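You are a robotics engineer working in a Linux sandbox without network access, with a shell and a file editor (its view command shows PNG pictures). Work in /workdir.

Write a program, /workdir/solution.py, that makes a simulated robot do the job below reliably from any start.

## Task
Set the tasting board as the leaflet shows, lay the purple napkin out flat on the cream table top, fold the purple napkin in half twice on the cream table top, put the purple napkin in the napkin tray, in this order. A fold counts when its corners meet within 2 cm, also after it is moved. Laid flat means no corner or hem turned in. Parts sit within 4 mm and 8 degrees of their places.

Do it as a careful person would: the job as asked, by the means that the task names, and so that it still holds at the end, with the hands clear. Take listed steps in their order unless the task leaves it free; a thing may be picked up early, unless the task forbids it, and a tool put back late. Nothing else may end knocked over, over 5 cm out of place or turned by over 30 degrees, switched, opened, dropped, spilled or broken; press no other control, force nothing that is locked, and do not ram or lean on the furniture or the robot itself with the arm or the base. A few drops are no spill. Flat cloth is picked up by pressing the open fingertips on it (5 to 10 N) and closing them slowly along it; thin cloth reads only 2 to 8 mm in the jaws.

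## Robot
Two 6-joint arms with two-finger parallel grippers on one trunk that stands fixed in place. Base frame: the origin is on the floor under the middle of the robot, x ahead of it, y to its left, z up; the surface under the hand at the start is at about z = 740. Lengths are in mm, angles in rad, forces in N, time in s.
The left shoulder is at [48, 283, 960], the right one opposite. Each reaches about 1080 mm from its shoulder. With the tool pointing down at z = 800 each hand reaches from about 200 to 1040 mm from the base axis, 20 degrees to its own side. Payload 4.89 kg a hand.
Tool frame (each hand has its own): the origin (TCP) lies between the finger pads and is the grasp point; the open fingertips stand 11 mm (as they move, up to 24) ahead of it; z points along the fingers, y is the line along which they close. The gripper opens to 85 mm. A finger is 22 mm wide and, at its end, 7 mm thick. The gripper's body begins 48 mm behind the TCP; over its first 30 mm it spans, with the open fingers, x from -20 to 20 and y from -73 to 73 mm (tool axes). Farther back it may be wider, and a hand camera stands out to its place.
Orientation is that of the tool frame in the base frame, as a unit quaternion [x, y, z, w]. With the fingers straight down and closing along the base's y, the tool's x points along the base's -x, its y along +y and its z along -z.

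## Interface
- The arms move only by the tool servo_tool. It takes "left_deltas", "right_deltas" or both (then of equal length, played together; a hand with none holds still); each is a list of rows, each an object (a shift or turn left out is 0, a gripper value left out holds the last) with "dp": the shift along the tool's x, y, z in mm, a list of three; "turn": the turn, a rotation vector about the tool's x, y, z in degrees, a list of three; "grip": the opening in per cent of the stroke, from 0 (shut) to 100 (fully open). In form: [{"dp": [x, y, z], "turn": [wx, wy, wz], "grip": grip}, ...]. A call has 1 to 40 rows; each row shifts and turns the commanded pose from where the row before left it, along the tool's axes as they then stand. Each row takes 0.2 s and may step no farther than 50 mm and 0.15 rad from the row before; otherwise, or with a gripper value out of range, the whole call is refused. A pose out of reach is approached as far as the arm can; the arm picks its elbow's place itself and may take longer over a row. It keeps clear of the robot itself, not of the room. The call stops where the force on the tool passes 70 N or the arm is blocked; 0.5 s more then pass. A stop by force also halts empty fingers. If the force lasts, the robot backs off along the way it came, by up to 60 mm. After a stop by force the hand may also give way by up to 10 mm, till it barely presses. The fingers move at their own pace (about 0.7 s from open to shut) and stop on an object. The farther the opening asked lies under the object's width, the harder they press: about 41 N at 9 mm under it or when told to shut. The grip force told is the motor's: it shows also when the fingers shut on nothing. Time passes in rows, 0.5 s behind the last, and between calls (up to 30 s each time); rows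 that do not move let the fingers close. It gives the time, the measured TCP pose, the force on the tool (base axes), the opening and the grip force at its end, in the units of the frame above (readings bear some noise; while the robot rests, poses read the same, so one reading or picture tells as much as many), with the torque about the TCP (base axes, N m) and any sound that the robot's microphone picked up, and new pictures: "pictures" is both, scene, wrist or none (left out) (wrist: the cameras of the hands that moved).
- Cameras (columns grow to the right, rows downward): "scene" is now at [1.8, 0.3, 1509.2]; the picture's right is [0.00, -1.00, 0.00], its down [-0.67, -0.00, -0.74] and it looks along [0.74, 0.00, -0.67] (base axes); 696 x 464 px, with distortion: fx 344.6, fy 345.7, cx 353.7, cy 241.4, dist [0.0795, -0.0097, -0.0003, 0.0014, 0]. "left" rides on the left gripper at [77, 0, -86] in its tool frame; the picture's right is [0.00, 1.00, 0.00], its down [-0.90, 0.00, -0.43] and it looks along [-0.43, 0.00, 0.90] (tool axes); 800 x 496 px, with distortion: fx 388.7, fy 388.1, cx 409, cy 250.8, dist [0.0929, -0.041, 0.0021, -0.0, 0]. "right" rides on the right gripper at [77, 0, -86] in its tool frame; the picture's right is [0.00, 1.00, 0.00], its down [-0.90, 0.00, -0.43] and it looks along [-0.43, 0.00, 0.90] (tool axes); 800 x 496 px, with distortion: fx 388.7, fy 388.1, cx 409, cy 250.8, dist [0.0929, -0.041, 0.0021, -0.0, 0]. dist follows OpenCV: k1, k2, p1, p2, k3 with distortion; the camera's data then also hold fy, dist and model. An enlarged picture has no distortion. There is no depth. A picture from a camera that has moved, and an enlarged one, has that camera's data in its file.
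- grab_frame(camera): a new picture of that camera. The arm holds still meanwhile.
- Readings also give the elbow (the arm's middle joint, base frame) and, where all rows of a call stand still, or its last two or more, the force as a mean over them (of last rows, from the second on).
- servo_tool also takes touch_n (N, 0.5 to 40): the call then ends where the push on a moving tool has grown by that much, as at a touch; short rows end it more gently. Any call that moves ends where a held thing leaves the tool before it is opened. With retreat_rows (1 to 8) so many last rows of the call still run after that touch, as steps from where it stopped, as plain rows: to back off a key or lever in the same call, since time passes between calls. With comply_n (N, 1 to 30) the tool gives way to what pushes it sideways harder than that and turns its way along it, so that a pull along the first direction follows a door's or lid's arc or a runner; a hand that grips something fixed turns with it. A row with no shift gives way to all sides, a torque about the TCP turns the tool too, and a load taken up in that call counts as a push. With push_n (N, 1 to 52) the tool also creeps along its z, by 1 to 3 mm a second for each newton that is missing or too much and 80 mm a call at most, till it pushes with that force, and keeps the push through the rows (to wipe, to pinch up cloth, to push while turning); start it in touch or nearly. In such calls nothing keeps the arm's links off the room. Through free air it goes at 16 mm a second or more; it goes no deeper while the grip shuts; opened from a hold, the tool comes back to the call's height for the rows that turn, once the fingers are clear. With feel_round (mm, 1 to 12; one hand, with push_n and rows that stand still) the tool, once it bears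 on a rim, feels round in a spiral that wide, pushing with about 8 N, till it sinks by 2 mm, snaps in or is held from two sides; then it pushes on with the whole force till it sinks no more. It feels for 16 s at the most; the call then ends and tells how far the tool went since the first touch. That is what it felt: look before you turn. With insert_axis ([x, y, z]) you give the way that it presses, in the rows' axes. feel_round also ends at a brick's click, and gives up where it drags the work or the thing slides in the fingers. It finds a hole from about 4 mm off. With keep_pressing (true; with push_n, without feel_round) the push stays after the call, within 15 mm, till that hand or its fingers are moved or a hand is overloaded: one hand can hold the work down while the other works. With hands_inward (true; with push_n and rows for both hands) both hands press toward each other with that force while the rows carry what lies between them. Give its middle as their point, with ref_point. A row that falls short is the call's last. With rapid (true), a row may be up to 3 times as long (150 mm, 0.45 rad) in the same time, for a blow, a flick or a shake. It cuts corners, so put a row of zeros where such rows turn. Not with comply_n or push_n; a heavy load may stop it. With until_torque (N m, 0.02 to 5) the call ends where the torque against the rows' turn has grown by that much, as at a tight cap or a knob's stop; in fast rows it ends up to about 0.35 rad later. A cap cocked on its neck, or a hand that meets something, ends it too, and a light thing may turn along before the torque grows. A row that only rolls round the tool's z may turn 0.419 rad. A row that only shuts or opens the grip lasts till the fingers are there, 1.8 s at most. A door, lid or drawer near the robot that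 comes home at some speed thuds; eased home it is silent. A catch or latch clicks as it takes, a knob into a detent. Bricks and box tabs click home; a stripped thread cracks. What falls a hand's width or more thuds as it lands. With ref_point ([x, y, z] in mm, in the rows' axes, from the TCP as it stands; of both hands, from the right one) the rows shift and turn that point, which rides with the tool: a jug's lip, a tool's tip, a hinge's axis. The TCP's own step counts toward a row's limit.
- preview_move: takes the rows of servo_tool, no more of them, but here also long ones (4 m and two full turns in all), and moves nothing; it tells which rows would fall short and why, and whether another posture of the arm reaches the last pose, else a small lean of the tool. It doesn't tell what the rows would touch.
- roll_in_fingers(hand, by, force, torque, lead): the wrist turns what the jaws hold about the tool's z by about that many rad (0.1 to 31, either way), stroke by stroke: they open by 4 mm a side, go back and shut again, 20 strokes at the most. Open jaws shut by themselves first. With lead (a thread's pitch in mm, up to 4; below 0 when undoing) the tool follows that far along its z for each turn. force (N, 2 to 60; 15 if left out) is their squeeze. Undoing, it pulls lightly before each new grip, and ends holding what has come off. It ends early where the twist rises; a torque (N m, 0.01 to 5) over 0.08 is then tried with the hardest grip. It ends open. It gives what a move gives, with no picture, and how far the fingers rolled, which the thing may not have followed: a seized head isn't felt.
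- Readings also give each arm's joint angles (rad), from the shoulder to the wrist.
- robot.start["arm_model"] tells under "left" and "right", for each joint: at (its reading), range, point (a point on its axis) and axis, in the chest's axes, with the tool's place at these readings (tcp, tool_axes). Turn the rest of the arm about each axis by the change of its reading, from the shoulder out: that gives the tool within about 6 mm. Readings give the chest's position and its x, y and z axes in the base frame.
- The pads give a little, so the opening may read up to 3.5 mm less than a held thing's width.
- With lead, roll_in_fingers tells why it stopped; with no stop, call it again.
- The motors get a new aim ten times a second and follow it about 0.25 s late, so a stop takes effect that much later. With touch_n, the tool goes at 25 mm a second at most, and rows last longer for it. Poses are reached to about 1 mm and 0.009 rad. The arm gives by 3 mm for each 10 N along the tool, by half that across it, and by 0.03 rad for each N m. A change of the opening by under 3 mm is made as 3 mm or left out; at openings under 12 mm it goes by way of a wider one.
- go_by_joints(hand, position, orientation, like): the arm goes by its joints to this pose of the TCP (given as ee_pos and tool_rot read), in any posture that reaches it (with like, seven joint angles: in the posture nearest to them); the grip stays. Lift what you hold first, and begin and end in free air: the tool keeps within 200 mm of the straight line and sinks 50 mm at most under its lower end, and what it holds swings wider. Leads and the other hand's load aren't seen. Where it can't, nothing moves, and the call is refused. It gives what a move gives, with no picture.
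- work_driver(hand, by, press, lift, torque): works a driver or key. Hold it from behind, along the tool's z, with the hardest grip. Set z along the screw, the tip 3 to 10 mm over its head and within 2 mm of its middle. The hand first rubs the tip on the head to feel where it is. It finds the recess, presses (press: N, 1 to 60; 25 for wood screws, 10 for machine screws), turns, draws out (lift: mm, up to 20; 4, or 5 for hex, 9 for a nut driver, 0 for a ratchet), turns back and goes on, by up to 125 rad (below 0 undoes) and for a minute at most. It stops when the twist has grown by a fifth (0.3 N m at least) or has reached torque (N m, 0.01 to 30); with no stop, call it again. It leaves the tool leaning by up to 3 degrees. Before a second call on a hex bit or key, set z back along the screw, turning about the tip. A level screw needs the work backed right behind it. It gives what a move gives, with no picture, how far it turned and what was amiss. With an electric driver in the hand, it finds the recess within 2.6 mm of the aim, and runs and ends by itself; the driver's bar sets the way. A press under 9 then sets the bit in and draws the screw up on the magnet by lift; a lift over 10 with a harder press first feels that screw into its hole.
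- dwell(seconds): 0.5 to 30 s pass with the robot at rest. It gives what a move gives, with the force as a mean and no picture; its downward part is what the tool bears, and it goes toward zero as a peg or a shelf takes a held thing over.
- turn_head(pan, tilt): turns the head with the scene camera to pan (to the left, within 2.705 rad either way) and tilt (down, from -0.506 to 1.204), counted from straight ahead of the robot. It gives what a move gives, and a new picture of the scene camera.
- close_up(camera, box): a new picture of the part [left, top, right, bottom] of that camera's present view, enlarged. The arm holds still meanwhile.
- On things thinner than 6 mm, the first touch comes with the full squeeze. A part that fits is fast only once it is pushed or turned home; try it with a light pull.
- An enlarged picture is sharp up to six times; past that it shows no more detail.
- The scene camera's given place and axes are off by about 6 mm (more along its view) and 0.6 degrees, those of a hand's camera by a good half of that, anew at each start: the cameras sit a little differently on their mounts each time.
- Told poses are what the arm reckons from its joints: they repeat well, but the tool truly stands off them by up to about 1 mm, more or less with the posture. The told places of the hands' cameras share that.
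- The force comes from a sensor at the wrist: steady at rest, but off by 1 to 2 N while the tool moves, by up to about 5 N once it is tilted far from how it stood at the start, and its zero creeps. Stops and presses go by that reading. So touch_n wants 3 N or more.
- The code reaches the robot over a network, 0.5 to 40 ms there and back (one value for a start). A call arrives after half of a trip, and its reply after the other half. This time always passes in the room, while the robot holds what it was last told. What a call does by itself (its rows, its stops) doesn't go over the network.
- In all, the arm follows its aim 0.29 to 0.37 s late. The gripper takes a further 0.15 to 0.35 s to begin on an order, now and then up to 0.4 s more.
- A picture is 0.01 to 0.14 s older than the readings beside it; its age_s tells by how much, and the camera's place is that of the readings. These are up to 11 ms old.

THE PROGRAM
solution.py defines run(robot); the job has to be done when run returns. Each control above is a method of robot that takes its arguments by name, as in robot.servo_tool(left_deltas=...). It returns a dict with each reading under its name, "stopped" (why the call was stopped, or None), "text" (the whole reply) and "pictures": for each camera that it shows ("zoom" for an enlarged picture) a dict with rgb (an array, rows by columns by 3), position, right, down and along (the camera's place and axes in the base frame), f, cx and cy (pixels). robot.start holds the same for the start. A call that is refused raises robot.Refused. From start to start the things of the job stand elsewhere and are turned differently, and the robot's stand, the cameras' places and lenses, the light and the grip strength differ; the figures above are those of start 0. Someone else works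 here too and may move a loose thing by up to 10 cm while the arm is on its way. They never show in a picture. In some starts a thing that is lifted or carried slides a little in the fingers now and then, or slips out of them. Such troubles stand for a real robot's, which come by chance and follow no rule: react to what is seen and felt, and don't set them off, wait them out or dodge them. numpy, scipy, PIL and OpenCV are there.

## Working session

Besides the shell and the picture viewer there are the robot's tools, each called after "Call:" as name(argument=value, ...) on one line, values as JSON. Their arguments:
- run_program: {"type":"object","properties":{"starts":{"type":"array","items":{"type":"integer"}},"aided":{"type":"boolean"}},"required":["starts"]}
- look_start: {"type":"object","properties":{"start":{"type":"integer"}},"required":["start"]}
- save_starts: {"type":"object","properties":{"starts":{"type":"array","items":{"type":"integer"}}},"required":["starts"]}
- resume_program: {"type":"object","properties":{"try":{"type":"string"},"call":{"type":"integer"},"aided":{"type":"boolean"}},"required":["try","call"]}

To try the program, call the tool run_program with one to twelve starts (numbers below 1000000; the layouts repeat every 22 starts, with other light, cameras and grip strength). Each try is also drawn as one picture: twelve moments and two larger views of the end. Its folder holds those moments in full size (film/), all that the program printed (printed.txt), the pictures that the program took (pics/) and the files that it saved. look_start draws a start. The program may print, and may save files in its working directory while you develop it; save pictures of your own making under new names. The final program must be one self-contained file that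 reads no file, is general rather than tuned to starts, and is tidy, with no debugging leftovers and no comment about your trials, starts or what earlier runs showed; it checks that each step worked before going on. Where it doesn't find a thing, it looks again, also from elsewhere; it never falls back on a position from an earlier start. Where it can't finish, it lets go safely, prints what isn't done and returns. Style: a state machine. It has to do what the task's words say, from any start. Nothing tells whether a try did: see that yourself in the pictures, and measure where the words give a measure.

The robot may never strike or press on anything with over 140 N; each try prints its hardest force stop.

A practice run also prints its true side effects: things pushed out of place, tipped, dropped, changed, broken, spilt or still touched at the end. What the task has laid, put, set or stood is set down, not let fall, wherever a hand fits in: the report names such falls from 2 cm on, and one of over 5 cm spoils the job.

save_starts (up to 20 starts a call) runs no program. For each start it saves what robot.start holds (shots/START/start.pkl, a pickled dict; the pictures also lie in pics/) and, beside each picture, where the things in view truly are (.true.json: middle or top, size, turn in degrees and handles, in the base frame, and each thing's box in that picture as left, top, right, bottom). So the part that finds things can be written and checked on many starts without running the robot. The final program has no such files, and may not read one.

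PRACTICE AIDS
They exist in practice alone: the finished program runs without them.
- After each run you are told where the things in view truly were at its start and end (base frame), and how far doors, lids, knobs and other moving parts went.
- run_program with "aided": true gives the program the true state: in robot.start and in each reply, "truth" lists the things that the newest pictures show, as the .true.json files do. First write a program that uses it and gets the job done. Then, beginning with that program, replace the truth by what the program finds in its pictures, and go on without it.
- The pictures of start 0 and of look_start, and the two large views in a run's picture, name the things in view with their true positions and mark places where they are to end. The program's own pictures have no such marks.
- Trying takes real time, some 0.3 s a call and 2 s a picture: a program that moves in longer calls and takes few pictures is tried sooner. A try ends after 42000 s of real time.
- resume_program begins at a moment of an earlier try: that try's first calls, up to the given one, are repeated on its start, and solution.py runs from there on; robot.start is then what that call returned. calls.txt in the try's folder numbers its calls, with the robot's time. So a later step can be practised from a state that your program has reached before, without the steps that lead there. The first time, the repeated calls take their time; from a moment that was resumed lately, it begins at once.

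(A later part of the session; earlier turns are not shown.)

```bash
cd /workdir; cat src/a_head.py src/d_arm.py src/z_run.py; cat dev/dbg.py
```

```text
"""Set the tasting board, then spread, fold and stow the purple napkin.

Lengths are in mm and angles in degrees. A flat pose is (x, y, yaw) in the base frame.
"""
from collections import Counter, namedtuple
from itertools import permutations, product

import cv2
import numpy as np
from scipy.ndimage import gaussian_filter1d
from scipy.spatial.transform import Rotation

HANDS = ("left", "right")
SIDE = {"left": 1, "right": -1}
COLOURS = ("green", "blue", "yellow", "red")
AHEAD, LEFT, UP = np.array([1.0, 0.0]), np.array([0.0, 1.0]), np.array([0.0, 0.0, 1.0])

TABLE = 740.0
TABLE_SIZE = (580.0, 1340.0)
BOARD_SIZE, BOARD_TOP, SEAT_DEPTH = (300.0, 90.0), TABLE + 22, 10.0
SEATS = (-112.5, -37.5, 37.5, 112.5)      # along the board, from the left with its slots at the back
WELL_LINE, SLOT_LINE = -12.0, 33.4        # across the board
SLOT_SIZE = (42.0, 6.0)
HOLDER_SIZE, HOLDER_FLOOR = (240.0, 50.0), TABLE + 8
SIGN_SIZE, SIGN_HEIGHT = (40.0, 5.0), 60.0
CUP_RADIUS, CUP_HEIGHT = 24.0, 38.0
TRAY_SIZE, TRAY_FLOOR, TRAY_TOP = (210.0, 210.0), TABLE + 5, TABLE + 20
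NAPKIN, HALF_NAPKIN = 290.0, 145.0

STEPS = SET, SPREAD, FOLD, STOW = ("set the tasting board", "lay the napkin flat", "fold the napkin twice",
                                   "put the napkin in the tray")


class Stuck(Exception):
    """A step cannot be done."""


# ------------------------------------------------------------------ plane geometry

def length(v):
    return np.linalg.norm(v, axis=-1)


def unit(v):
    return np.asarray(v, float) / (length(v)[..., None] + 1e-9)


def heading(v):
    v = np.asarray(v, float)
    return np.degrees(np.arctan2(v[..., 1], v[..., 0]))


def along(angle):
    return np.stack([np.cos(np.radians(angle)), np.sin(np.radians(angle))], -1)


def wrap(angle, period=360):
    return (angle + period / 2) % period - period / 2


def nearest(angle, wish, period=180):
    """The equivalent of the angle that lies nearest to the wished one."""
    return wish + wrap(angle - wish, period)


def turned(points, angle):
    """Points (2-D or 3-D) turned about the vertical."""
    out = np.array(points, float)
    c, s = along(angle)
    out[..., :2] = out[..., :2] @ np.array([[c, s], [-s, c]])
    return out


def placed(points, pose):
    """Points of a thing's own frame in the base frame."""
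    out = turned(points, pose[2])
    out[..., :2] += pose[:2]
    return out


def local(points, pose):
    return turned(np.asarray(points, float)[..., :2] - pose[:2], -pose[2])


def raised(points, z):
    points = np.asarray(points, float)[..., :2]
    return np.concatenate([points, np.broadcast_to(z, points.shape[:-1])[..., None]], -1)


def rectangle(size, centre=(0, 0)):
    return np.array([[1, 1], [-1, 1], [-1, -1], [1, -1]]) * np.array(size) / 2 + centre


def circle(radius, centre=(0, 0)):
    return radius * along(np.arange(0, 360, 15)) + centre


def prism(outline, low, high):
    return np.vstack([raised(outline, low), raised(outline, high)])


def traced(outline, step):
    """Evenly spaced points along a closed outline."""
    ends = np.roll(outline, -1, 0)
    return np.vstack([np.linspace(a, b, int(length(b - a) / step) + 1, endpoint=False)
                      for a, b in zip(outline, ends)])


def gap(points, pose, size):
    """Distance of points from a rectangle; negative inside it."""
    over = np.abs(local(points, pose)) - np.array(size) / 2
    return length(np.maximum(over, 0)) + np.minimum(over.max(-1), 0)


# ------------------------------------------------------------------ the arms

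SHOULDERS = {"left": np.array([60.0, 420.0]), "right": np.array([60.0, -420.0])}
SHOULDER_HEIGHT, ARM_LENGTH, WRIST_OFFSET, WRIST_LINK, TOOL_LENGTH = 960.0, 810.0, 134.0, 100.0, 266.0
TIP_AHEAD, STROKE = 24.0, 85.0
FREE_HEIGHT = TABLE + 130                 # fingertips pass over everything at this height
DOWN = Rotation.from_quat([0, 1, 0, 0])
CAMERA_POINTS = np.array([*product(np.linspace(40, 100, 6), np.linspace(-25, 25, 5), [-68]),
                          *product([100], np.linspace(-25, 25, 5), [-86, -104])])
Block = namedtuple("Block", "pose size radius top")


class Pose(namedtuple("Pose", "tip yaw lean")):
    """A hand: the place of its shut fingertips, its turn, and how its fingers lean from straight down.

    At yaw 0 the fingers close along y and the camera is on the robot's side.
    """

    @property
    def rotation(self):
        lean = Rotation.from_rotvec(np.radians([self.lean[1], -self.lean[0], 0]))
        return lean * Rotation.from_euler("z", self.yaw, degrees=True) * DOWN

    @property
    def axis(self):
        tilt = np.radians(length(self.lean))
        return np.r_[np.sin(tilt) * unit(self.lean), -np.cos(tilt)]

    def at(self, place=None, z=None):
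        return self._replace(tip=raised(self.tip if place is None else place, self.tip[2] if z is None else z))

    def toward(self, other, share):
        return Pose(*(a + (b - a) * share for a, b in zip(self, other)))


def hand_pose(place, z, yaw=0.0, lean=(0, 0)):
    return Pose(raised(place, z), float(yaw), np.array(lean, float))


def pose_of(hand, tip, rotation):
    """The Pose with this rotation, its yaw as the wrist gets there."""
    axis = rotation.apply(UP)
    lean = np.degrees(np.arccos(np.clip(-axis[2], -1, 1))) * unit(axis[:2])
    yaw = np.degrees((Pose(tip, 0, lean).rotation.inv() * rotation).as_rotvec()[2])
    return Pose(tip, nearest(-yaw, heading(tip[:2] - SHOULDERS[hand]), 360), lean)


def overreach(hand, pose):
    """By how much a pose lies beyond the arm's reach; negative within it."""
    wrist = pose.tip - TOOL_LENGTH * pose.axis
    out = wrist[:2] - SHOULDERS[hand]
    span = np.sqrt(max(out @ out - WRIST_OFFSET ** 2, 1.0))
    plane = heading(out) + SIDE[hand] * np.degrees(np.arctan2(WRIST_OFFSET, span))
    link = WRIST_LINK * unit([-pose.axis[2], pose.axis[:2] @ along(plane)])
    return length(np.array([span, wrist[2] - SHOULDER_HEIGHT]) - link) - ARM_LENGTH


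def within_reach(hand, pose):
    """The pose, leaning outward as far as the arm needs to get there."""
    outward = unit(pose.tip[:2] - SHOULDERS[hand])
    for tilt in range(0, 46):
        leaning = pose._replace(lean=pose.lean + tilt * outward)
        if overreach(hand, leaning) < -6:
            break
    return leaning


def fingers_ahead(opening):
    """How far the fingertips stand ahead of the tool's origin; they draw back as they open."""
    return 10.5 + 57 * (np.sqrt(1 - ((opening / 2 - 5) / 57) ** 2) - 0.755)


def hand_points(pose, opening):
    """Points on the underside of the fingers, the gripper's body and its camera."""
    half, tip = opening / 2, fingers_ahead(opening)
    rings = ((11, half, tip), (11, half + 8, tip), (11, half + 13, tip - 18), (14, half + 24, tip - 40),
             (20, 0, -48), (20, 37, -48), (20, 73, -48))
    points = [(x * wide, y * out, z) for wide, out, z in rings for x in (-1, 0, 1) for y in (-1, 1)]
    return pose.tip + pose.rotation.apply(np.vstack([points, CAMERA_POINTS]) - [0, 0, TIP_AHEAD])


def clearance(points, blocks):
    """Least sideways distance of 3-D points from the blocks that reach up to them."""
    least = np.inf
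    for block in blocks:
        low = points[points[:, 2] < block.top + 4]
        if len(low):
            least = min(least, gap(low, block.pose, block.size).min() - block.radius)
    return least


def other(hand):
    return HANDS[1 - HANDS.index(hand)]


class Arms:
    """Moves the hands along paths of Poses and takes pictures."""

    def __init__(self, robot):
        self.robot, self.reading = robot, robot.start
        self.sunk = dict.fromkeys(HANDS, 0.0)
        self.mount = {hand: np.zeros(3) for hand in HANDS}

    def pose(self, hand):
        rotation = Rotation.from_quat(self.reading[hand + "_tool_rot"])
        return pose_of(hand, self.reading[hand + "_ee_pos"] + TIP_AHEAD * rotation.apply(UP), rotation)

    def width(self, hand):
        return self.reading[hand + "_grip_width"]

    def holds(self, hand, least, most):
        return least < self.width(hand) < most and self.reading[hand + "_grasp_force"] > 3

    def servo(self, rows, **options):
        """Play rows of the tool's own steps; tells whether they ran to their end."""
        self.reading = self.robot.servo_tool(**{hand + "_deltas": rows[hand] for hand in rows}, **options)
        for hand in rows:
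            self.sunk[hand] = 0.3 * options.get("push_n", 0)
        return not self.reading["stopped"]

    def follow(self, paths, step=48.0, grip=None, **options):
        """Lead each hand through its Poses, the hands in time with each other."""
        now = {hand: self.pose(hand) for hand in paths}
        now = {hand: pose._replace(tip=pose.tip + self.sunk[hand] * pose.axis) for hand, pose in now.items()}
        rows = {hand: [] for hand in paths}
        for goals in zip(*paths.values()):
            legs = {hand: (now[hand], goal) for hand, goal in zip(paths, goals)}
            turns = {hand: abs(b.yaw - a.yaw) + length(b.lean - a.lean) for hand, (a, b) in legs.items()}
            count = int(max(max(length(b.tip - a.tip) / min(step, 45), turns[hand] / 8)
                            for hand, (a, b) in legs.items())) + 1
            for i, (hand, (a, b)) in product(range(count), legs.items()):
                before, after = now[hand], a.toward(b, (i + 1) / count)
                shift = after.tip - before.tip - TIP_AHEAD * (after.axis - before.axis)
                rows[hand].append({"dp": before.rotation.inv().apply(shift).tolist(),
                                   "turn": np.degrees((before.rotation.inv() * after.rotation).as_rotvec()).tolist(),
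                                   **({} if grip is None else {"grip": 100 * grip / STROKE})})
                now[hand] = after
        total = len(rows[next(iter(rows))])
        return all(self.servo({hand: rows[hand][i:i + 40] for hand in rows}, **options) for i in range(0, total, 40))

    def move(self, hand, *poses, **options):
        return self.follow({hand: poses}, **options)

    def settle(self, hand, pose, slack=1.8):
        """Take out what is left of the way to a pose."""
        now = self.pose(hand)
        if length(now.tip - pose.tip) > slack or abs(now.yaw - pose.yaw) + length(now.lean - pose.lean) > 1:
            self.move(hand, pose, step=10)

    def travel(self, goals, height=FREE_HEIGHT, **options):
        """Take each hand up, over and down to its pose."""
        def high(hand, pose):
            return within_reach(hand, pose.at(z=max(pose.tip[2], height)))

        return self.follow({hand: [high(hand, self.pose(hand)), high(hand, goal), goal]
                            for hand, goal in goals.items()}, **options)

    @staticmethod
    def home(hand):
        return hand_pose((560, SIDE[hand] * 470), TABLE + 260)

    def park(self, *hands):
        away = {hand: self.home(hand) for hand in hands if length(self.pose(hand).tip - self.home(hand).tip) > 10}
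        if away:
            self.travel(away)

    def grip(self, hand, opening):
        self.servo({hand: [{"grip": 100 * opening / STROKE}]})

    def view(self, hand, picture):
        return View(picture, self.pose(hand).rotation.apply(self.mount[hand]))

    def picture(self, camera):
        if camera == "scene":
            return self.robot.grab_frame(camera=camera)["pictures"][camera]
        self.servo({camera: [{}]}, pictures="wrist")
        return self.reading["pictures"][camera]

    def look(self, hand):
        return self.view(hand, self.picture(hand))

    def enlarged(self, camera, view, pixels, margin):
        """A close-up of the part of a camera's view that holds these pixels."""
        size = np.array(view.light.shape[::-1])
        box = np.r_[np.clip(pixels.min(0) - margin, 0, size - 20), np.clip(pixels.max(0) + margin, 20, size)]
        picture = self.robot.close_up(camera=camera, box=[int(value) for value in box])["pictures"]["zoom"]
        return View(picture) if camera == "scene" else self.view(camera, picture)


class Job(BoardWork, NapkinWork):
    """The state machine's memory."""

    def __init__(self, robot):
        self.arms = Arms(robot)
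        self.scene, self.fingers = Scene(self.arms), Fingers(self.arms)
        self.orders = self.outline = self.sheet = self.holder_home = None
        self.hems_near, self.corner_side = False, 1     # of the folded napkin: do its hems face the robot, at which y end its corners
        self.tips_pressed = False
        self.done, self.tries, self.failed_holds = set(), Counter(), []

    def count(self, aim, most):
        """Count a try at something, and give up after too many."""
        self.tries[aim] += 1
        if self.tries[aim] > most:
            raise Stuck("could not " + aim)

    def withdraw(self):
        """Set down whatever is held, and take the hands out of the way."""
        for hand in HANDS:
            if self.arms.holds(hand, 0.8, STROKE):
                self.set_down(hand)
        self.arms.park(*HANDS)


def run(robot):
    job = Job(robot)
    state = job.survey
    state = debug_start(job, state) #DBG
    try:
        while state:
            log("STATE", state.__name__) #DBG
            state = state()
    except (Stuck, robot.Refused) as reason:
        print("Stopped:", reason)
    job.withdraw()
    undone = [step for step in STEPS if step not in job.done]
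    print("Not done: " + "; ".join(undone) if undone else "All done.")
    debug_end(job) #DBG


# ---- debugging harness (not part of the final program)
import time, pickle, traceback
np.set_printoptions(precision=1, suppress=True, linewidth=200)
LOG=open('log.txt','w'); T0=time.time()
def log(*a): print(*[np.round(x,2) if isinstance(x,float) else x for x in a],file=LOG,flush=True)
class Spy:
    def __init__(s,robot):
        s.r=robot; s.start=robot.start; s.Refused=robot.Refused; s.n=0; s.rec=[]; s.truth={}; s.note('start',{},robot.start)
    def note(s,name,kw,L):
        T=L.get('truth') or []
        if T:
            s.now=T
            for nm in set(t['name'] for t in T):
                new=[t for t in T if t['name']==nm]
                s.truth[nm]=new
        if L.get('pictures'): s.rec.append(dict(n=s.n,cams=list(L['pictures']),**{k:v for k,v in L.items() if k not in('pictures','text','arm_model')}))
        if name in('servo_tool','dwell'):
            hs=[h for h in HANDS if h+'_deltas' in kw] or HANDS
            log(' #%d t%.1f w%.0f'%(s.n,L['time_s'],time.time()-T0),*['%s%s F%s w%.1f g%.0f'%(h[0],L[h+'_ee_pos'],L[h+'_force'],L[h+'_grip_width'],L[h+'_grasp_force']) for h in hs],*[k for k in kw if 'deltas' not in k],(L['stopped'] or '')[:70],*[l[:140] for l in L['text'].split('\n') if any(w in l for w in('reach','clear of','short','sound','thud','click'))])
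        elif name!='start': log(' #%d'%s.n,name,kw.get('camera',''))
    def __getattr__(s,name):
        f=getattr(s.r,name)
        def g(**kw):
            s.n+=1; L=f(**kw)
            s.note(name,kw,L)
            return L
        return g
_Arms=Arms
class Arms(_Arms):
    def __init__(s,robot):
        global SPY
        SPY=Spy(robot); _Arms.__init__(s,SPY)
def tr(name,key='centre'): return [t for t in SPY.truth.get(name,[]) if key in t]
def trpose(t): return np.array([*t['centre'][:2],t['yaw']],float)
def I(a): return np.round(a).astype(int).tolist()
WAYS=(((-160, 185, 10), (-160, 120, 15), (-95, 55, 25), (-12, 30, 30), (42, 9, 30)),((-112, 175, 10), (-100, 132, 12), (-45, 88, 20), (5, 48, 27), (33, 22, 30), (42, 9, 30)))
VARIANT=dict(overhang=24,way=WAYS[0])
def debug_stray(sign):
    for t in getattr(SPY,'now',[]):
        if t['name']=='name sign' and sign is not None and length(sign.centre-t['centre'])<40: log('   TRUE',t['centre'],t['yaw'],t['tilt'],t['foot_top_z'],'err',sign.centre-t['centre'],'yaw',round(heading(sign.axes[0])),'tilt',round(np.degrees(np.arccos(sign.axes[2,2]))))
def debug_napkin(outline,tag='look'):
    for t in getattr(SPY,'now',[]):
        if t['name']=='purple napkin': log('   NAP',tag,I(t['own_corners']),t['lies_open'],t['top_z'])
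def debug_hands(tag):
    SPY.grab_frame(camera='scene'); debug_napkin(None,tag)
def debug_start(job,state): return state
def debug_end(job):
    pickle.dump(SPY.rec,open('rec.pkl','wb')); log('END',time.time()-T0)
_run=run
def run(robot):
    try: _run(robot)
    except Exception:
        log(traceback.format_exc()); print(traceback.format_exc()[-600:]); debug_end(None)
```

Call:
run_program(starts=[314,336,331,319,342,300,191,353,357,364,368,370], aided=true)

```text
start 314: the program ran to its end; ended at 844 s after 443 calls; force stops 0; side effects: none; picture: runs/030_start314/film.png
truly, at the start (base frame, mm): tasting board middle [987.0, 12.0, 751.0], turned 108.0 degrees; tasting cup middle [649.0, -274.0, 759.0], turned -159.0 degrees; name sign middle [806.0, -292.0, 778.0], turned -102.0 degrees; tasting cup middle [935.0, -286.0, 759.0], turned 161.0 degrees; name sign middle [793.0, -351.0, 778.0], turned -102.0 degrees; tasting cup middle [785.0, -479.0, 759.0], turned -9.0 degrees; name sign middle [831.0, -175.0, 778.0], turned -102.0 degrees; tasting cup middle [675.0, -394.0, 759.0], turned -30.0 degrees; name sign middle [819.0, -234.0, 778.0], turned -102.0 degrees; purple napkin middle [777.0, 8.0, 758.0], its own corners [[879.0, 35.0, 742.0], [839.0, -47.0, 741.0], [695.0, -86.0, 742.0], [753.0, 86.0, 741.0]], 31% lying open; cream table top top [860.0, 0.0, 740.0], turned -90.0 degrees; napkin tray top [770.0, 266.0, 745.0], turned -88.0 degrees; sign holder middle [812.0, -263.0, 748.0], turned -102.0 degrees; napkin tray middle [770.0, 266.0, 750.0], turned -88.0 degrees
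truly, at the end (base frame, mm): tasting board middle [641.0, -500.0, 751.0], turned 90.0 degrees; tasting cup middle [653.0, -612.0, 771.0], turned -161.0 degrees; name sign middle [608.0, -611.0, 782.0], turned 90.0 degrees; tasting cup middle [654.0, -537.0, 771.0], turned 161.0 degrees; name sign middle [608.0, -536.0, 782.0], turned 91.0 degrees; tasting cup middle [653.0, -463.0, 771.0], turned -9.0 degrees; name sign middle [609.0, -463.0, 782.0], turned 90.0 degrees; tasting cup middle [653.0, -388.0, 771.0], turned -30.0 degrees; name sign middle [609.0, -389.0, 782.0], turned 90.0 degrees; purple napkin middle [768.0, 261.0, 748.0], its own corners [[700.0, 190.0, 749.0], [702.0, 193.0, 746.0], [699.0, 191.0, 746.0], [698.0, 190.0, 748.0]], 26% lying open; cream table top top [860.0, 0.0, 740.0], turned -90.0 degrees; napkin tray top [770.0, 266.0, 745.0], turned -88.0 degrees; napkin tray middle [770.0, 266.0, 750.0], turned -88.0 degrees; sign holder middle [812.0, -262.0, 748.0], turned -102.0 degrees
All done.

start 336: the program ran to its end; ended at 821 s after 405 calls; force stops 0; side effects: none; picture: runs/030_start336/film.png
truly, at the start (base frame, mm): tasting board middle [987.0, 12.0, 751.0], turned 108.0 degrees; tasting cup middle [649.0, -274.0, 759.0], turned -159.0 degrees; name sign middle [806.0, -292.0, 778.0], turned -102.0 degrees; tasting cup middle [935.0, -286.0, 759.0], turned 161.0 degrees; name sign middle [793.0, -351.0, 778.0], turned -102.0 degrees; tasting cup middle [785.0, -479.0, 759.0], turned -9.0 degrees; name sign middle [831.0, -175.0, 778.0], turned -102.0 degrees; tasting cup middle [675.0, -394.0, 759.0], turned -30.0 degrees; name sign middle [819.0, -234.0, 778.0], turned -102.0 degrees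; purple napkin middle [777.0, 8.0, 758.0], its own corners [[879.0, 35.0, 742.0], [839.0, -47.0, 741.0], [695.0, -86.0, 742.0], [753.0, 86.0, 741.0]], 31% lying open; cream table top top [860.0, 0.0, 740.0], turned -90.0 degrees; napkin tray top [770.0, 266.0, 745.0], turned -88.0 degrees; napkin tray middle [770.0, 266.0, 750.0], turned -88.0 degrees; sign holder middle [812.0, -263.0, 748.0], turned -102.0 degrees
truly, at the end (base frame, mm): tasting board middle [641.0, -499.0, 751.0], turned 90.0 degrees; tasting cup middle [653.0, -611.0, 771.0], turned -159.0 degrees; name sign middle [608.0, -610.0, 782.0], turned 90.0 degrees; tasting cup middle [653.0, -537.0, 771.0], turned 161.0 degrees; name sign middle [608.0, -536.0, 782.0], turned 90.0 degrees; tasting cup middle [653.0, -462.0, 771.0], turned -10.0 degrees; name sign middle [608.0, -461.0, 782.0], turned 90.0 degrees; tasting cup middle [653.0, -388.0, 771.0], turned -33.0 degrees; name sign middle [608.0, -388.0, 782.0], turned 90.0 degrees; purple napkin middle [770.0, 261.0, 748.0], its own corners [[699.0, 189.0, 750.0], [699.0, 193.0, 747.0], [700.0, 191.0, 746.0], [708.0, 190.0, 754.0]], 25% lying open; cream table top top [860.0, 0.0, 740.0], turned -90.0 degrees; napkin tray top [770.0, 266.0, 745.0], turned -88.0 degrees; napkin tray middle [770.0, 266.0, 750.0], turned -88.0 degrees; sign holder middle [813.0, -262.0, 748.0], turned -103.0 degrees
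All done.

start 331: the program ran to its end; ended at 95 s after 48 calls; force stops 0; side effects: none; picture: runs/030_start331/film.png
truly, at the start (base frame, mm): tasting board middle [1029.0, -21.0, 751.0], turned 105.0 degrees; tasting cup middle [662.0, -340.0, 759.0], turned -173.0 degrees; name sign middle [883.0, -379.0, 778.0], turned -92.0 degrees; tasting cup middle [668.0, -421.0, 759.0], turned 156.0 degrees; name sign middle [881.0, -439.0, 778.0], turned -92.0 degrees; tasting cup middle [648.0, -235.0, 759.0], turned -85.0 degrees; name sign middle [886.0, -259.0, 778.0], turned -92.0 degrees; tasting cup middle [866.0, -125.0, 759.0], turned -130.0 degrees; name sign middle [884.0, -319.0, 778.0], turned -92.0 degrees; purple napkin middle [777.0, 8.0, 758.0], its own corners [[879.0, 35.0, 742.0], [839.0, -47.0, 741.0], [695.0, -86.0, 742.0], [753.0, 86.0, 741.0]], 31% lying open; cream table top top [860.0, 0.0, 740.0], turned -90.0 degrees; napkin tray top [895.0, 367.0, 745.0], turned -124.0 degrees; sign holder middle [884.0, -349.0, 748.0], turned -92.0 degrees
truly, at the end (base frame, mm): tasting board middle [1065.0, -70.0, 751.0], turned 105.0 degrees; tasting cup middle [662.0, -340.0, 759.0], turned -173.0 degrees; name sign middle [883.0, -379.0, 778.0], turned -92.0 degrees; tasting cup middle [668.0, -421.0, 759.0], turned 156.0 degrees; name sign middle [881.0, -439.0, 778.0], turned -92.0 degrees; tasting cup middle [648.0, -235.0, 759.0], turned -85.0 degrees; name sign middle [886.0, -259.0, 778.0], turned -92.0 degrees; tasting cup middle [866.0, -125.0, 759.0], turned -130.0 degrees; name sign middle [884.0, -319.0, 778.0], turned -92.0 degrees; purple napkin middle [777.0, 8.0, 758.0], its own corners [[879.0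, 35.0, 742.0], [839.0, -47.0, 741.0], [695.0, -86.0, 742.0], [753.0, 86.0, 741.0]], 31% lying open; cream table top top [860.0, 0.0, 740.0], turned -90.0 degrees; napkin tray top [895.0, 367.0, 745.0], turned -124.0 degrees; sign holder middle [884.0, -349.0, 748.0], turned -92.0 degrees; napkin tray middle [895.0, 367.0, 750.0], turned -124.0 degrees
Stopped: the board is out of reach
Not done: set the tasting board; lay the napkin flat; fold the napkin twice; put the napkin in the tray

start 319: the program ran to its end; ended at 781 s after 378 calls; force stops 0; side effects: none; picture: runs/030_start319/film.png
truly, at the start (base frame, mm): tasting board middle [1008.0, -17.0, 751.0], turned -98.0 degrees; tasting cup middle [742.0, -352.0, 759.0], turned -160.0 degrees; name sign middle [869.0, -287.0, 778.0], turned -92.0 degrees; tasting cup middle [693.0, -167.0, 759.0], turned 79.0 degrees; name sign middle [867.0, -347.0, 778.0], turned -92.0 degrees; tasting cup middle [808.0, -91.0, 759.0], turned -180.0 degrees; name sign middle [874.0, -167.0, 778.0], turned -92.0 degrees; tasting cup middle [717.0, -84.0, 759.0], turned 49.0 degrees; name sign middle [872.0, -227.0, 778.0], turned -92.0 degrees; purple napkin middle [777.0, 58.0, 758.0], its own corners [[879.0, 85.0, 742.0], [839.0, 3.0, 741.0], [695.0, -36.0, 742.0], [753.0, 136.0, 741.0]], 31% lying open; cream table top top [860.0, 50.0, 740.0], turned -90.0 degrees; napkin tray top [907.0, 428.0, 745.0], turned -126.0 degrees; napkin tray middle [907.0, 428.0, 750.0], turned -126.0 degrees
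truly, at the end (base frame, mm): tasting board middle [640.0, -449.0, 751.0], turned -90.0 degrees; tasting cup middle [627.0, -338.0, 771.0], turned -160.0 degrees; name sign middle [673.0, -338.0, 782.0], turned -90.0 degrees; tasting cup middle [628.0, -411.0, 771.0], turned 79.0 degrees; name sign middle [673.0, -412.0, 782.0], turned -90.0 degrees; tasting cup middle [629.0, -486.0, 771.0], turned -179.0 degrees; name sign middle [674.0, -486.0, 782.0], turned -89.0 degrees; tasting cup middle [629.0, -560.0, 771.0], turned 99.0 degrees; name sign middle [674.0, -559.0, 782.0], turned -90.0 degrees; purple napkin middle [910.0, 433.0, 748.0], its own corners [[894.0, 533.0, 747.0], [891.0, 530.0, 751.0], [895.0, 531.0, 752.0], [897.0, 528.0, 746.0]], 27% lying open; cream table top top [860.0, 50.0, 740.0], turned -90.0 degrees; napkin tray top [907.0, 428.0, 745.0], turned -126.0 degrees; napkin tray middle [907.0, 428.0, 750.0], turned -126.0 degrees
All done.

start 342: the program ran to its end; ended at 739 s after 370 calls; force stops 0; side effects: none; picture: runs/030_start342/film.png
truly, at the start (base frame, mm): tasting board middle [1044.0, -137.0, 751.0], turned 77.0 degrees; tasting cup middle [705.0, -243.0, 759.0], turned -142.0 degrees; name sign middle [870.0, -385.0, 778.0], turned -90.0 degrees; tasting cup middle [917.0, -185.0, 759.0], turned 108.0 degrees; name sign middle [870.0, -445.0, 778.0], turned -90.0 degrees; tasting cup middle [719.0, -159.0, 759.0], turned 113.0 degrees; name sign middle [870.0, -265.0, 778.0], turned -90.0 degrees; tasting cup middle [721.0, -476.0, 759.0], turned -8.0 degrees; name sign middle [870.0, -325.0, 778.0], turned -90.0 degrees; purple napkin middle [777.0, -42.0, 758.0], its own corners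 [[879.0, -14.0, 742.0], [839.0, -97.0, 741.0], [695.0, -136.0, 742.0], [753.0, 36.0, 741.0]], 31% lying open; cream table top top [860.0, -50.0, 740.0], turned -90.0 degrees; napkin tray top [888.0, 277.0, 745.0], turned -85.0 degrees; sign holder middle [870.0, -355.0, 748.0], turned -90.0 degrees
truly, at the end (base frame, mm): tasting board middle [643.0, -548.0, 751.0], turned 90.0 degrees; tasting cup middle [655.0, -660.0, 771.0], turned -142.0 degrees; name sign middle [609.0, -658.0, 782.0], turned 90.0 degrees; tasting cup middle [654.0, -586.0, 771.0], turned 107.0 degrees; name sign middle [609.0, -585.0, 782.0], turned 89.0 degrees; tasting cup middle [656.0, -512.0, 771.0], turned -167.0 degrees; name sign middle [610.0, -511.0, 782.0], turned 90.0 degrees; tasting cup middle [656.0, -437.0, 771.0], turned -9.0 degrees; name sign middle [612.0, -437.0, 782.0], turned 90.0 degrees; purple napkin middle [894.0, 271.0, 749.0], its own corners [[827.0, 198.0, 748.0], [825.0, 199.0, 747.0], [825.0, 198.0, 746.0], [834.0, 202.0, 752.0]], 26% lying open; cream table top top [860.0, -50.0, 740.0], turned -90.0 degrees; napkin tray top [888.0, 277.0, 745.0], turned -85.0 degrees; sign holder middle [869.0, -355.0, 748.0], turned -90.0 degrees
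All done.

start 300: the program ran to its end; ended at 701 s after 340 calls; force stops 0; side effects: none; picture: runs/030_start300/film.png
truly, at the start (base frame, mm): tasting board middle [995.0, -42.0, 751.0], turned -85.0 degrees; tasting cup middle [822.0, -194.0, 759.0], turned 52.0 degrees; name sign middle [930.0, -370.0, 778.0], turned -85.0 degrees; tasting cup middle [743.0, -331.0, 759.0], turned -102.0 degrees; name sign middle [936.0, -430.0, 778.0], turned -85.0 degrees; tasting cup middle [609.0, -205.0, 759.0], turned -104.0 degrees; name sign middle [920.0, -251.0, 778.0], turned -85.0 degrees; tasting cup middle [601.0, -294.0, 759.0], turned -113.0 degrees; name sign middle [925.0, -311.0, 778.0], turned -85.0 degrees; purple napkin middle [717.0, 61.0, 756.0], its own corners [[819.0, 75.0, 742.0], [795.0, -11.0, 741.0], [583.0, 0.0, 742.0], [756.0, 127.0, 748.0]], 31% lying open; cream table top top [860.0, 0.0, 740.0], turned -90.0 degrees; napkin tray top [861.0, 334.0, 745.0], turned -127.0 degrees; napkin tray middle [861.0, 334.0, 750.0], turned -127.0 degrees
truly, at the end (base frame, mm): tasting board middle [642.0, -496.0, 751.0], turned -90.0 degrees; tasting cup middle [629.0, -384.0, 771.0], turned 52.0 degrees; name sign middle [675.0, -384.0, 782.0], turned -90.0 degrees; tasting cup middle [630.0, -458.0, 771.0], turned -102.0 degrees; name sign middle [676.0, -459.0, 782.0], turned -90.0 degrees; tasting cup middle [631.0, -533.0, 771.0], turned -103.0 degrees; name sign middle [675.0, -533.0, 782.0], turned -90.0 degrees; tasting cup middle [631.0, -607.0, 771.0], turned -113.0 degrees; name sign middle [675.0, -606.0, 782.0], turned -90.0 degrees; purple napkin middle [864.0, 331.0, 748.0], its own corners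 [[768.0, 320.0, 747.0], [766.0, 324.0, 747.0], [765.0, 324.0, 746.0], [771.0, 317.0, 754.0]], 27% lying open; cream table top top [860.0, 0.0, 740.0], turned -90.0 degrees; napkin tray top [861.0, 334.0, 745.0], turned -127.0 degrees; napkin tray middle [861.0, 334.0, 750.0], turned -127.0 degrees
All done.

start 191: the program ran to its end; ended at 789 s after 413 calls; force stops 0; side effects: none; picture: runs/030_start191/film.png
truly, at the start (base frame, mm): tasting board middle [1045.0, 36.0, 751.0], turned 64.0 degrees; tasting cup middle [754.0, -139.0, 759.0], turned 94.0 degrees; name sign middle [874.0, -248.0, 778.0], turned -98.0 degrees; tasting cup middle [809.0, -25.0, 759.0], turned -21.0 degrees; name sign middle [866.0, -307.0, 778.0], turned -98.0 degrees; tasting cup middle [692.0, -32.0, 759.0], turned 6.0 degrees; name sign middle [892.0, -129.0, 778.0], turned -98.0 degrees; tasting cup middle [623.0, -151.0, 759.0], turned -86.0 degrees; name sign middle [883.0, -189.0, 778.0], turned -98.0 degrees; purple napkin middle [744.0, 123.0, 757.0], its own corners [[837.0, 169.0, 741.0], [811.0, 80.0, 740.0], [713.0, 22.0, 749.0], [675.0, 204.0, 741.0]], 30% lying open; cream table top top [860.0, 100.0, 740.0], turned -90.0 degrees; napkin tray top [887.0, 339.0, 745.0], turned -86.0 degrees; sign holder middle [879.0, -218.0, 748.0], turned -98.0 degrees
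truly, at the end (base frame, mm): tasting board middle [643.0, -400.0, 751.0], turned 90.0 degrees; tasting cup middle [654.0, -512.0, 771.0], turned 93.0 degrees; name sign middle [609.0, -511.0, 782.0], turned 90.0 degrees; tasting cup middle [655.0, -438.0, 771.0], turned -18.0 degrees; name sign middle [610.0, -436.0, 782.0], turned 90.0 degrees; tasting cup middle [657.0, -365.0, 771.0], turned 56.0 degrees; name sign middle [610.0, -362.0, 782.0], turned 90.0 degrees; tasting cup middle [656.0, -289.0, 771.0], turned -86.0 degrees; name sign middle [611.0, -289.0, 782.0], turned 90.0 degrees; purple napkin middle [885.0, 338.0, 748.0], its own corners [[816.0, 264.0, 747.0], [819.0, 268.0, 746.0], [818.0, 269.0, 746.0], [824.0, 264.0, 749.0]], 26% lying open; cream table top top [860.0, 100.0, 740.0], turned -90.0 degrees; napkin tray top [887.0, 339.0, 745.0], turned -86.0 degrees; napkin tray middle [887.0, 339.0, 750.0], turned -86.0 degrees
All done.

start 353: the program ran to its end; ended at 714 s after 353 calls; force stops 0; side effects: none; picture: runs/030_start353/film.png
truly, at the start (base frame, mm): tasting board middle [1029.0, -21.0, 751.0], turned 105.0 degrees; tasting cup middle [662.0, -340.0, 759.0], turned -173.0 degrees; name sign middle [883.0, -379.0, 778.0], turned -92.0 degrees; tasting cup middle [668.0, -421.0, 759.0], turned 156.0 degrees; name sign middle [881.0, -439.0, 778.0], turned -92.0 degrees; tasting cup middle [648.0, -235.0, 759.0], turned -85.0 degrees; name sign middle [886.0, -259.0, 778.0], turned -92.0 degrees; tasting cup middle [866.0, -125.0, 759.0], turned -130.0 degrees; name sign middle [884.0, -319.0, 778.0], turned -92.0 degrees; purple napkin middle [777.0, 8.0, 758.0], its own corners [[879.0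, 35.0, 742.0], [839.0, -47.0, 741.0], [695.0, -86.0, 742.0], [753.0, 86.0, 741.0]], 31% lying open; cream table top top [860.0, 0.0, 740.0], turned -90.0 degrees; napkin tray top [895.0, 367.0, 745.0], turned -124.0 degrees; sign holder middle [884.0, -349.0, 748.0], turned -92.0 degrees
truly, at the end (base frame, mm): tasting board middle [753.0, -490.0, 751.0], turned 80.0 degrees; tasting cup middle [744.0, -602.0, 771.0], turned 167.0 degrees; name sign middle [701.0, -593.0, 782.0], turned 80.0 degrees; tasting cup middle [758.0, -529.0, 771.0], turned 146.0 degrees; name sign middle [714.0, -520.0, 782.0], turned 80.0 degrees; tasting cup middle [772.0, -456.0, 771.0], turned -95.0 degrees; name sign middle [727.0, -447.0, 782.0], turned 80.0 degrees; tasting cup middle [784.0, -383.0, 771.0], turned -100.0 degrees; name sign middle [740.0, -376.0, 782.0], turned 80.0 degrees; purple napkin middle [898.0, 361.0, 748.0], its own corners [[800.0, 344.0, 747.0], [801.0, 351.0, 746.0], [802.0, 347.0, 746.0], [806.0, 341.0, 751.0]], 27% lying open; cream table top top [860.0, 0.0, 740.0], turned -90.0 degrees; napkin tray top [895.0, 367.0, 745.0], turned -124.0 degrees; sign holder middle [882.0, -349.0, 748.0], turned -91.0 degrees; napkin tray middle [895.0, 367.0, 750.0], turned -124.0 degrees
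All done.

start 357: the program ran to its end; ended at 709 s after 356 calls; force stops 0; side effects: none; picture: runs/030_start357/film.png
truly, at the start (base frame, mm): tasting board middle [1029.0, -13.0, 751.0], turned -79.0 degrees; tasting cup middle [943.0, -224.0, 759.0], turned 177.0 degrees; name sign middle [878.0, -426.0, 778.0], turned -93.0 degrees; tasting cup middle [643.0, -440.0, 759.0], turned -88.0 degrees; name sign middle [874.0, -486.0, 778.0], turned -93.0 degrees; tasting cup middle [958.0, -390.0, 759.0], turned -88.0 degrees; name sign middle [885.0, -306.0, 778.0], turned -93.0 degrees; tasting cup middle [771.0, -445.0, 759.0], turned -95.0 degrees; name sign middle [882.0, -366.0, 778.0], turned -93.0 degrees; purple napkin middle [777.0, -42.0, 758.0], its own corners [[879.0, -15.0, 742.0], [839.0, -97.0, 741.0], [694.0, -136.0, 742.0], [753.0, 36.0, 741.0]], 31% lying open; cream table top top [860.0, -50.0, 740.0], turned -90.0 degrees; napkin tray top [824.0, 329.0, 745.0], turned -61.0 degrees; napkin tray middle [824.0, 329.0, 750.0], turned -61.0 degrees
truly, at the end (base frame, mm): tasting board middle [642.0, -547.0, 751.0], turned -90.0 degrees; tasting cup middle [630.0, -436.0, 771.0], turned 177.0 degrees; name sign middle [676.0, -436.0, 782.0], turned -90.0 degrees; tasting cup middle [631.0, -511.0, 771.0], turned -88.0 degrees; name sign middle [675.0, -511.0, 782.0], turned -90.0 degrees; tasting cup middle [630.0, -584.0, 771.0], turned -89.0 degrees; name sign middle [676.0, -585.0, 782.0], turned -90.0 degrees; tasting cup middle [632.0, -659.0, 771.0], turned -96.0 degrees; name sign middle [676.0, -658.0, 782.0], turned -90.0 degrees; purple napkin middle [829.0, 329.0, 748.0], its own corners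 [[798.0, 235.0, 747.0], [796.0, 236.0, 747.0], [796.0, 235.0, 746.0], [803.0, 239.0, 750.0]], 27% lying open; cream table top top [860.0, -50.0, 740.0], turned -90.0 degrees; napkin tray top [824.0, 329.0, 745.0], turned -61.0 degrees; napkin tray middle [824.0, 329.0, 750.0], turned -61.0 degrees; sign holder middle [880.0, -396.0, 748.0], turned -94.0 degrees
All done.

start 364: the program ran to its end; ended at 704 s after 352 calls; force stops 0; side effects: none; picture: runs/030_start364/film.png
truly, at the start (base frame, mm): tasting board middle [1044.0, -137.0, 751.0], turned 77.0 degrees; tasting cup middle [705.0, -243.0, 759.0], turned -142.0 degrees; name sign middle [870.0, -385.0, 778.0], turned -90.0 degrees; tasting cup middle [917.0, -185.0, 759.0], turned 108.0 degrees; name sign middle [870.0, -445.0, 778.0], turned -90.0 degrees; tasting cup middle [719.0, -159.0, 759.0], turned 113.0 degrees; name sign middle [870.0, -265.0, 778.0], turned -90.0 degrees; tasting cup middle [721.0, -476.0, 759.0], turned -8.0 degrees; name sign middle [870.0, -325.0, 778.0], turned -90.0 degrees; purple napkin middle [777.0, -42.0, 758.0], its own corners [[879.0, -14.0, 742.0], [839.0, -97.0, 741.0], [695.0, -136.0, 742.0], [753.0, 36.0, 741.0]], 31% lying open; cream table top top [860.0, -50.0, 740.0], turned -90.0 degrees; napkin tray top [888.0, 277.0, 745.0], turned -85.0 degrees; sign holder middle [870.0, -355.0, 748.0], turned -90.0 degrees
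truly, at the end (base frame, mm): tasting board middle [642.0, -548.0, 751.0], turned 90.0 degrees; tasting cup middle [654.0, -660.0, 771.0], turned -142.0 degrees; name sign middle [609.0, -659.0, 782.0], turned 90.0 degrees; tasting cup middle [654.0, -586.0, 771.0], turned 108.0 degrees; name sign middle [609.0, -586.0, 782.0], turned 90.0 degrees; tasting cup middle [655.0, -512.0, 771.0], turned -157.0 degrees; name sign middle [610.0, -511.0, 782.0], turned 90.0 degrees; tasting cup middle [654.0, -437.0, 771.0], turned -9.0 degrees; name sign middle [609.0, -437.0, 782.0], turned 90.0 degrees; purple napkin middle [888.0, 276.0, 748.0], its own corners [[822.0, 199.0, 746.0], [821.0, 206.0, 746.0], [826.0, 203.0, 746.0], [827.0, 199.0, 749.0]], 26% lying open; cream table top top [860.0, -50.0, 740.0], turned -90.0 degrees; napkin tray top [888.0, 277.0, 745.0], turned -85.0 degrees; sign holder middle [873.0, -355.0, 748.0], turned -89.0 degrees
All done.

start 368: the program ran to its end; ended at 696 s after 363 calls; force stops 0; side effects: none; picture: runs/030_start368/film.png
truly, at the start (base frame, mm): tasting board middle [988.0, -48.0, 751.0], turned -77.0 degrees; tasting cup middle [707.0, -255.0, 759.0], turned 15.0 degrees; name sign middle [868.0, -309.0, 778.0], turned -91.0 degrees; tasting cup middle [683.0, -125.0, 759.0], turned -91.0 degrees; name sign middle [867.0, -369.0, 778.0], turned -91.0 degrees; tasting cup middle [745.0, -386.0, 759.0], turned -113.0 degrees; name sign middle [871.0, -189.0, 778.0], turned -91.0 degrees; tasting cup middle [904.0, -521.0, 759.0], turned -121.0 degrees; name sign middle [870.0, -249.0, 778.0], turned -91.0 degrees; purple napkin middle [777.0, 8.0, 758.0], its own corners [[879.0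, 35.0, 742.0], [839.0, -47.0, 741.0], [695.0, -86.0, 742.0], [753.0, 86.0, 741.0]], 31% lying open; cream table top top [860.0, 0.0, 740.0], turned -90.0 degrees; napkin tray top [846.0, 360.0, 745.0], turned -55.0 degrees; sign holder middle [869.0, -279.0, 748.0], turned -91.0 degrees; napkin tray middle [846.0, 360.0, 750.0], turned -55.0 degrees
truly, at the end (base frame, mm): tasting board middle [643.0, -500.0, 751.0], turned -90.0 degrees; tasting cup middle [631.0, -390.0, 771.0], turned 16.0 degrees; name sign middle [676.0, -389.0, 782.0], turned -90.0 degrees; tasting cup middle [630.0, -463.0, 771.0], turned -141.0 degrees; name sign middle [676.0, -463.0, 782.0], turned -90.0 degrees; tasting cup middle [632.0, -538.0, 771.0], turned -113.0 degrees; name sign middle [676.0, -538.0, 782.0], turned -90.0 degrees; tasting cup middle [633.0, -612.0, 771.0], turned -120.0 degrees; name sign middle [677.0, -610.0, 782.0], turned -90.0 degrees; purple napkin middle [848.0, 368.0, 747.0], its own corners [[747.0, 381.0, 747.0], [754.0, 383.0, 753.0], [754.0, 384.0, 754.0], [752.0, 381.0, 746.0]], 27% lying open; cream table top top [860.0, 0.0, 740.0], turned -90.0 degrees; napkin tray top [846.0, 360.0, 745.0], turned -55.0 degrees; napkin tray middle [846.0, 360.0, 750.0], turned -55.0 degrees
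All done.

start 370: the program ran to its end; ended at 802 s after 415 calls; force stops 0; side effects: none; picture: runs/030_start370/film.png
truly, at the start (base frame, mm): tasting board middle [1002.0, -54.0, 751.0], turned -88.0 degrees; tasting cup middle [661.0, -323.0, 759.0], turned 17.0 degrees; name sign middle [783.0, -319.0, 778.0], turned -75.0 degrees; tasting cup middle [636.0, -431.0, 759.0], turned -101.0 degrees; name sign middle [798.0, -377.0, 778.0], turned -75.0 degrees; tasting cup middle [956.0, -336.0, 759.0], turned 129.0 degrees; name sign middle [753.0, -203.0, 778.0], turned -75.0 degrees; tasting cup middle [897.0, -416.0, 759.0], turned -164.0 degrees; name sign middle [768.0, -261.0, 778.0], turned -75.0 degrees; purple napkin middle [777.0, -42.0, 758.0], its own corners [[879.0, -15.0, 742.0], [839.0, -97.0, 741.0], [694.0, -136.0, 742.0], [753.0, 36.0, 741.0]], 31% lying open; cream table top top [860.0, -50.0, 740.0], turned -90.0 degrees; napkin tray top [730.0, 236.0, 745.0], turned -80.0 degrees; sign holder middle [775.0, -290.0, 748.0], turned -75.0 degrees; napkin tray middle [730.0, 236.0, 750.0], turned -80.0 degrees
truly, at the end (base frame, mm): tasting board middle [644.0, -552.0, 751.0], turned -90.0 degrees; tasting cup middle [632.0, -441.0, 771.0], turned 17.0 degrees; name sign middle [677.0, -441.0, 782.0], turned -90.0 degrees; tasting cup middle [632.0, -515.0, 771.0], turned -101.0 degrees; name sign middle [677.0, -515.0, 782.0], turned -90.0 degrees; tasting cup middle [631.0, -590.0, 771.0], turned 129.0 degrees; name sign middle [677.0, -590.0, 782.0], turned -90.0 degrees; tasting cup middle [633.0, -663.0, 771.0], turned -164.0 degrees; name sign middle [677.0, -663.0, 782.0], turned -90.0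 degrees; purple napkin middle [731.0, 239.0, 747.0], its own corners [[672.0, 158.0, 747.0], [670.0, 160.0, 746.0], [672.0, 161.0, 746.0], [678.0, 161.0, 751.0]], 26% lying open; cream table top top [860.0, -50.0, 740.0], turned -90.0 degrees; napkin tray top [730.0, 236.0, 745.0], turned -80.0 degrees; sign holder middle [776.0, -292.0, 748.0], turned -75.0 degrees; napkin tray middle [730.0, 236.0, 750.0], turned -80.0 degrees
All done.
```

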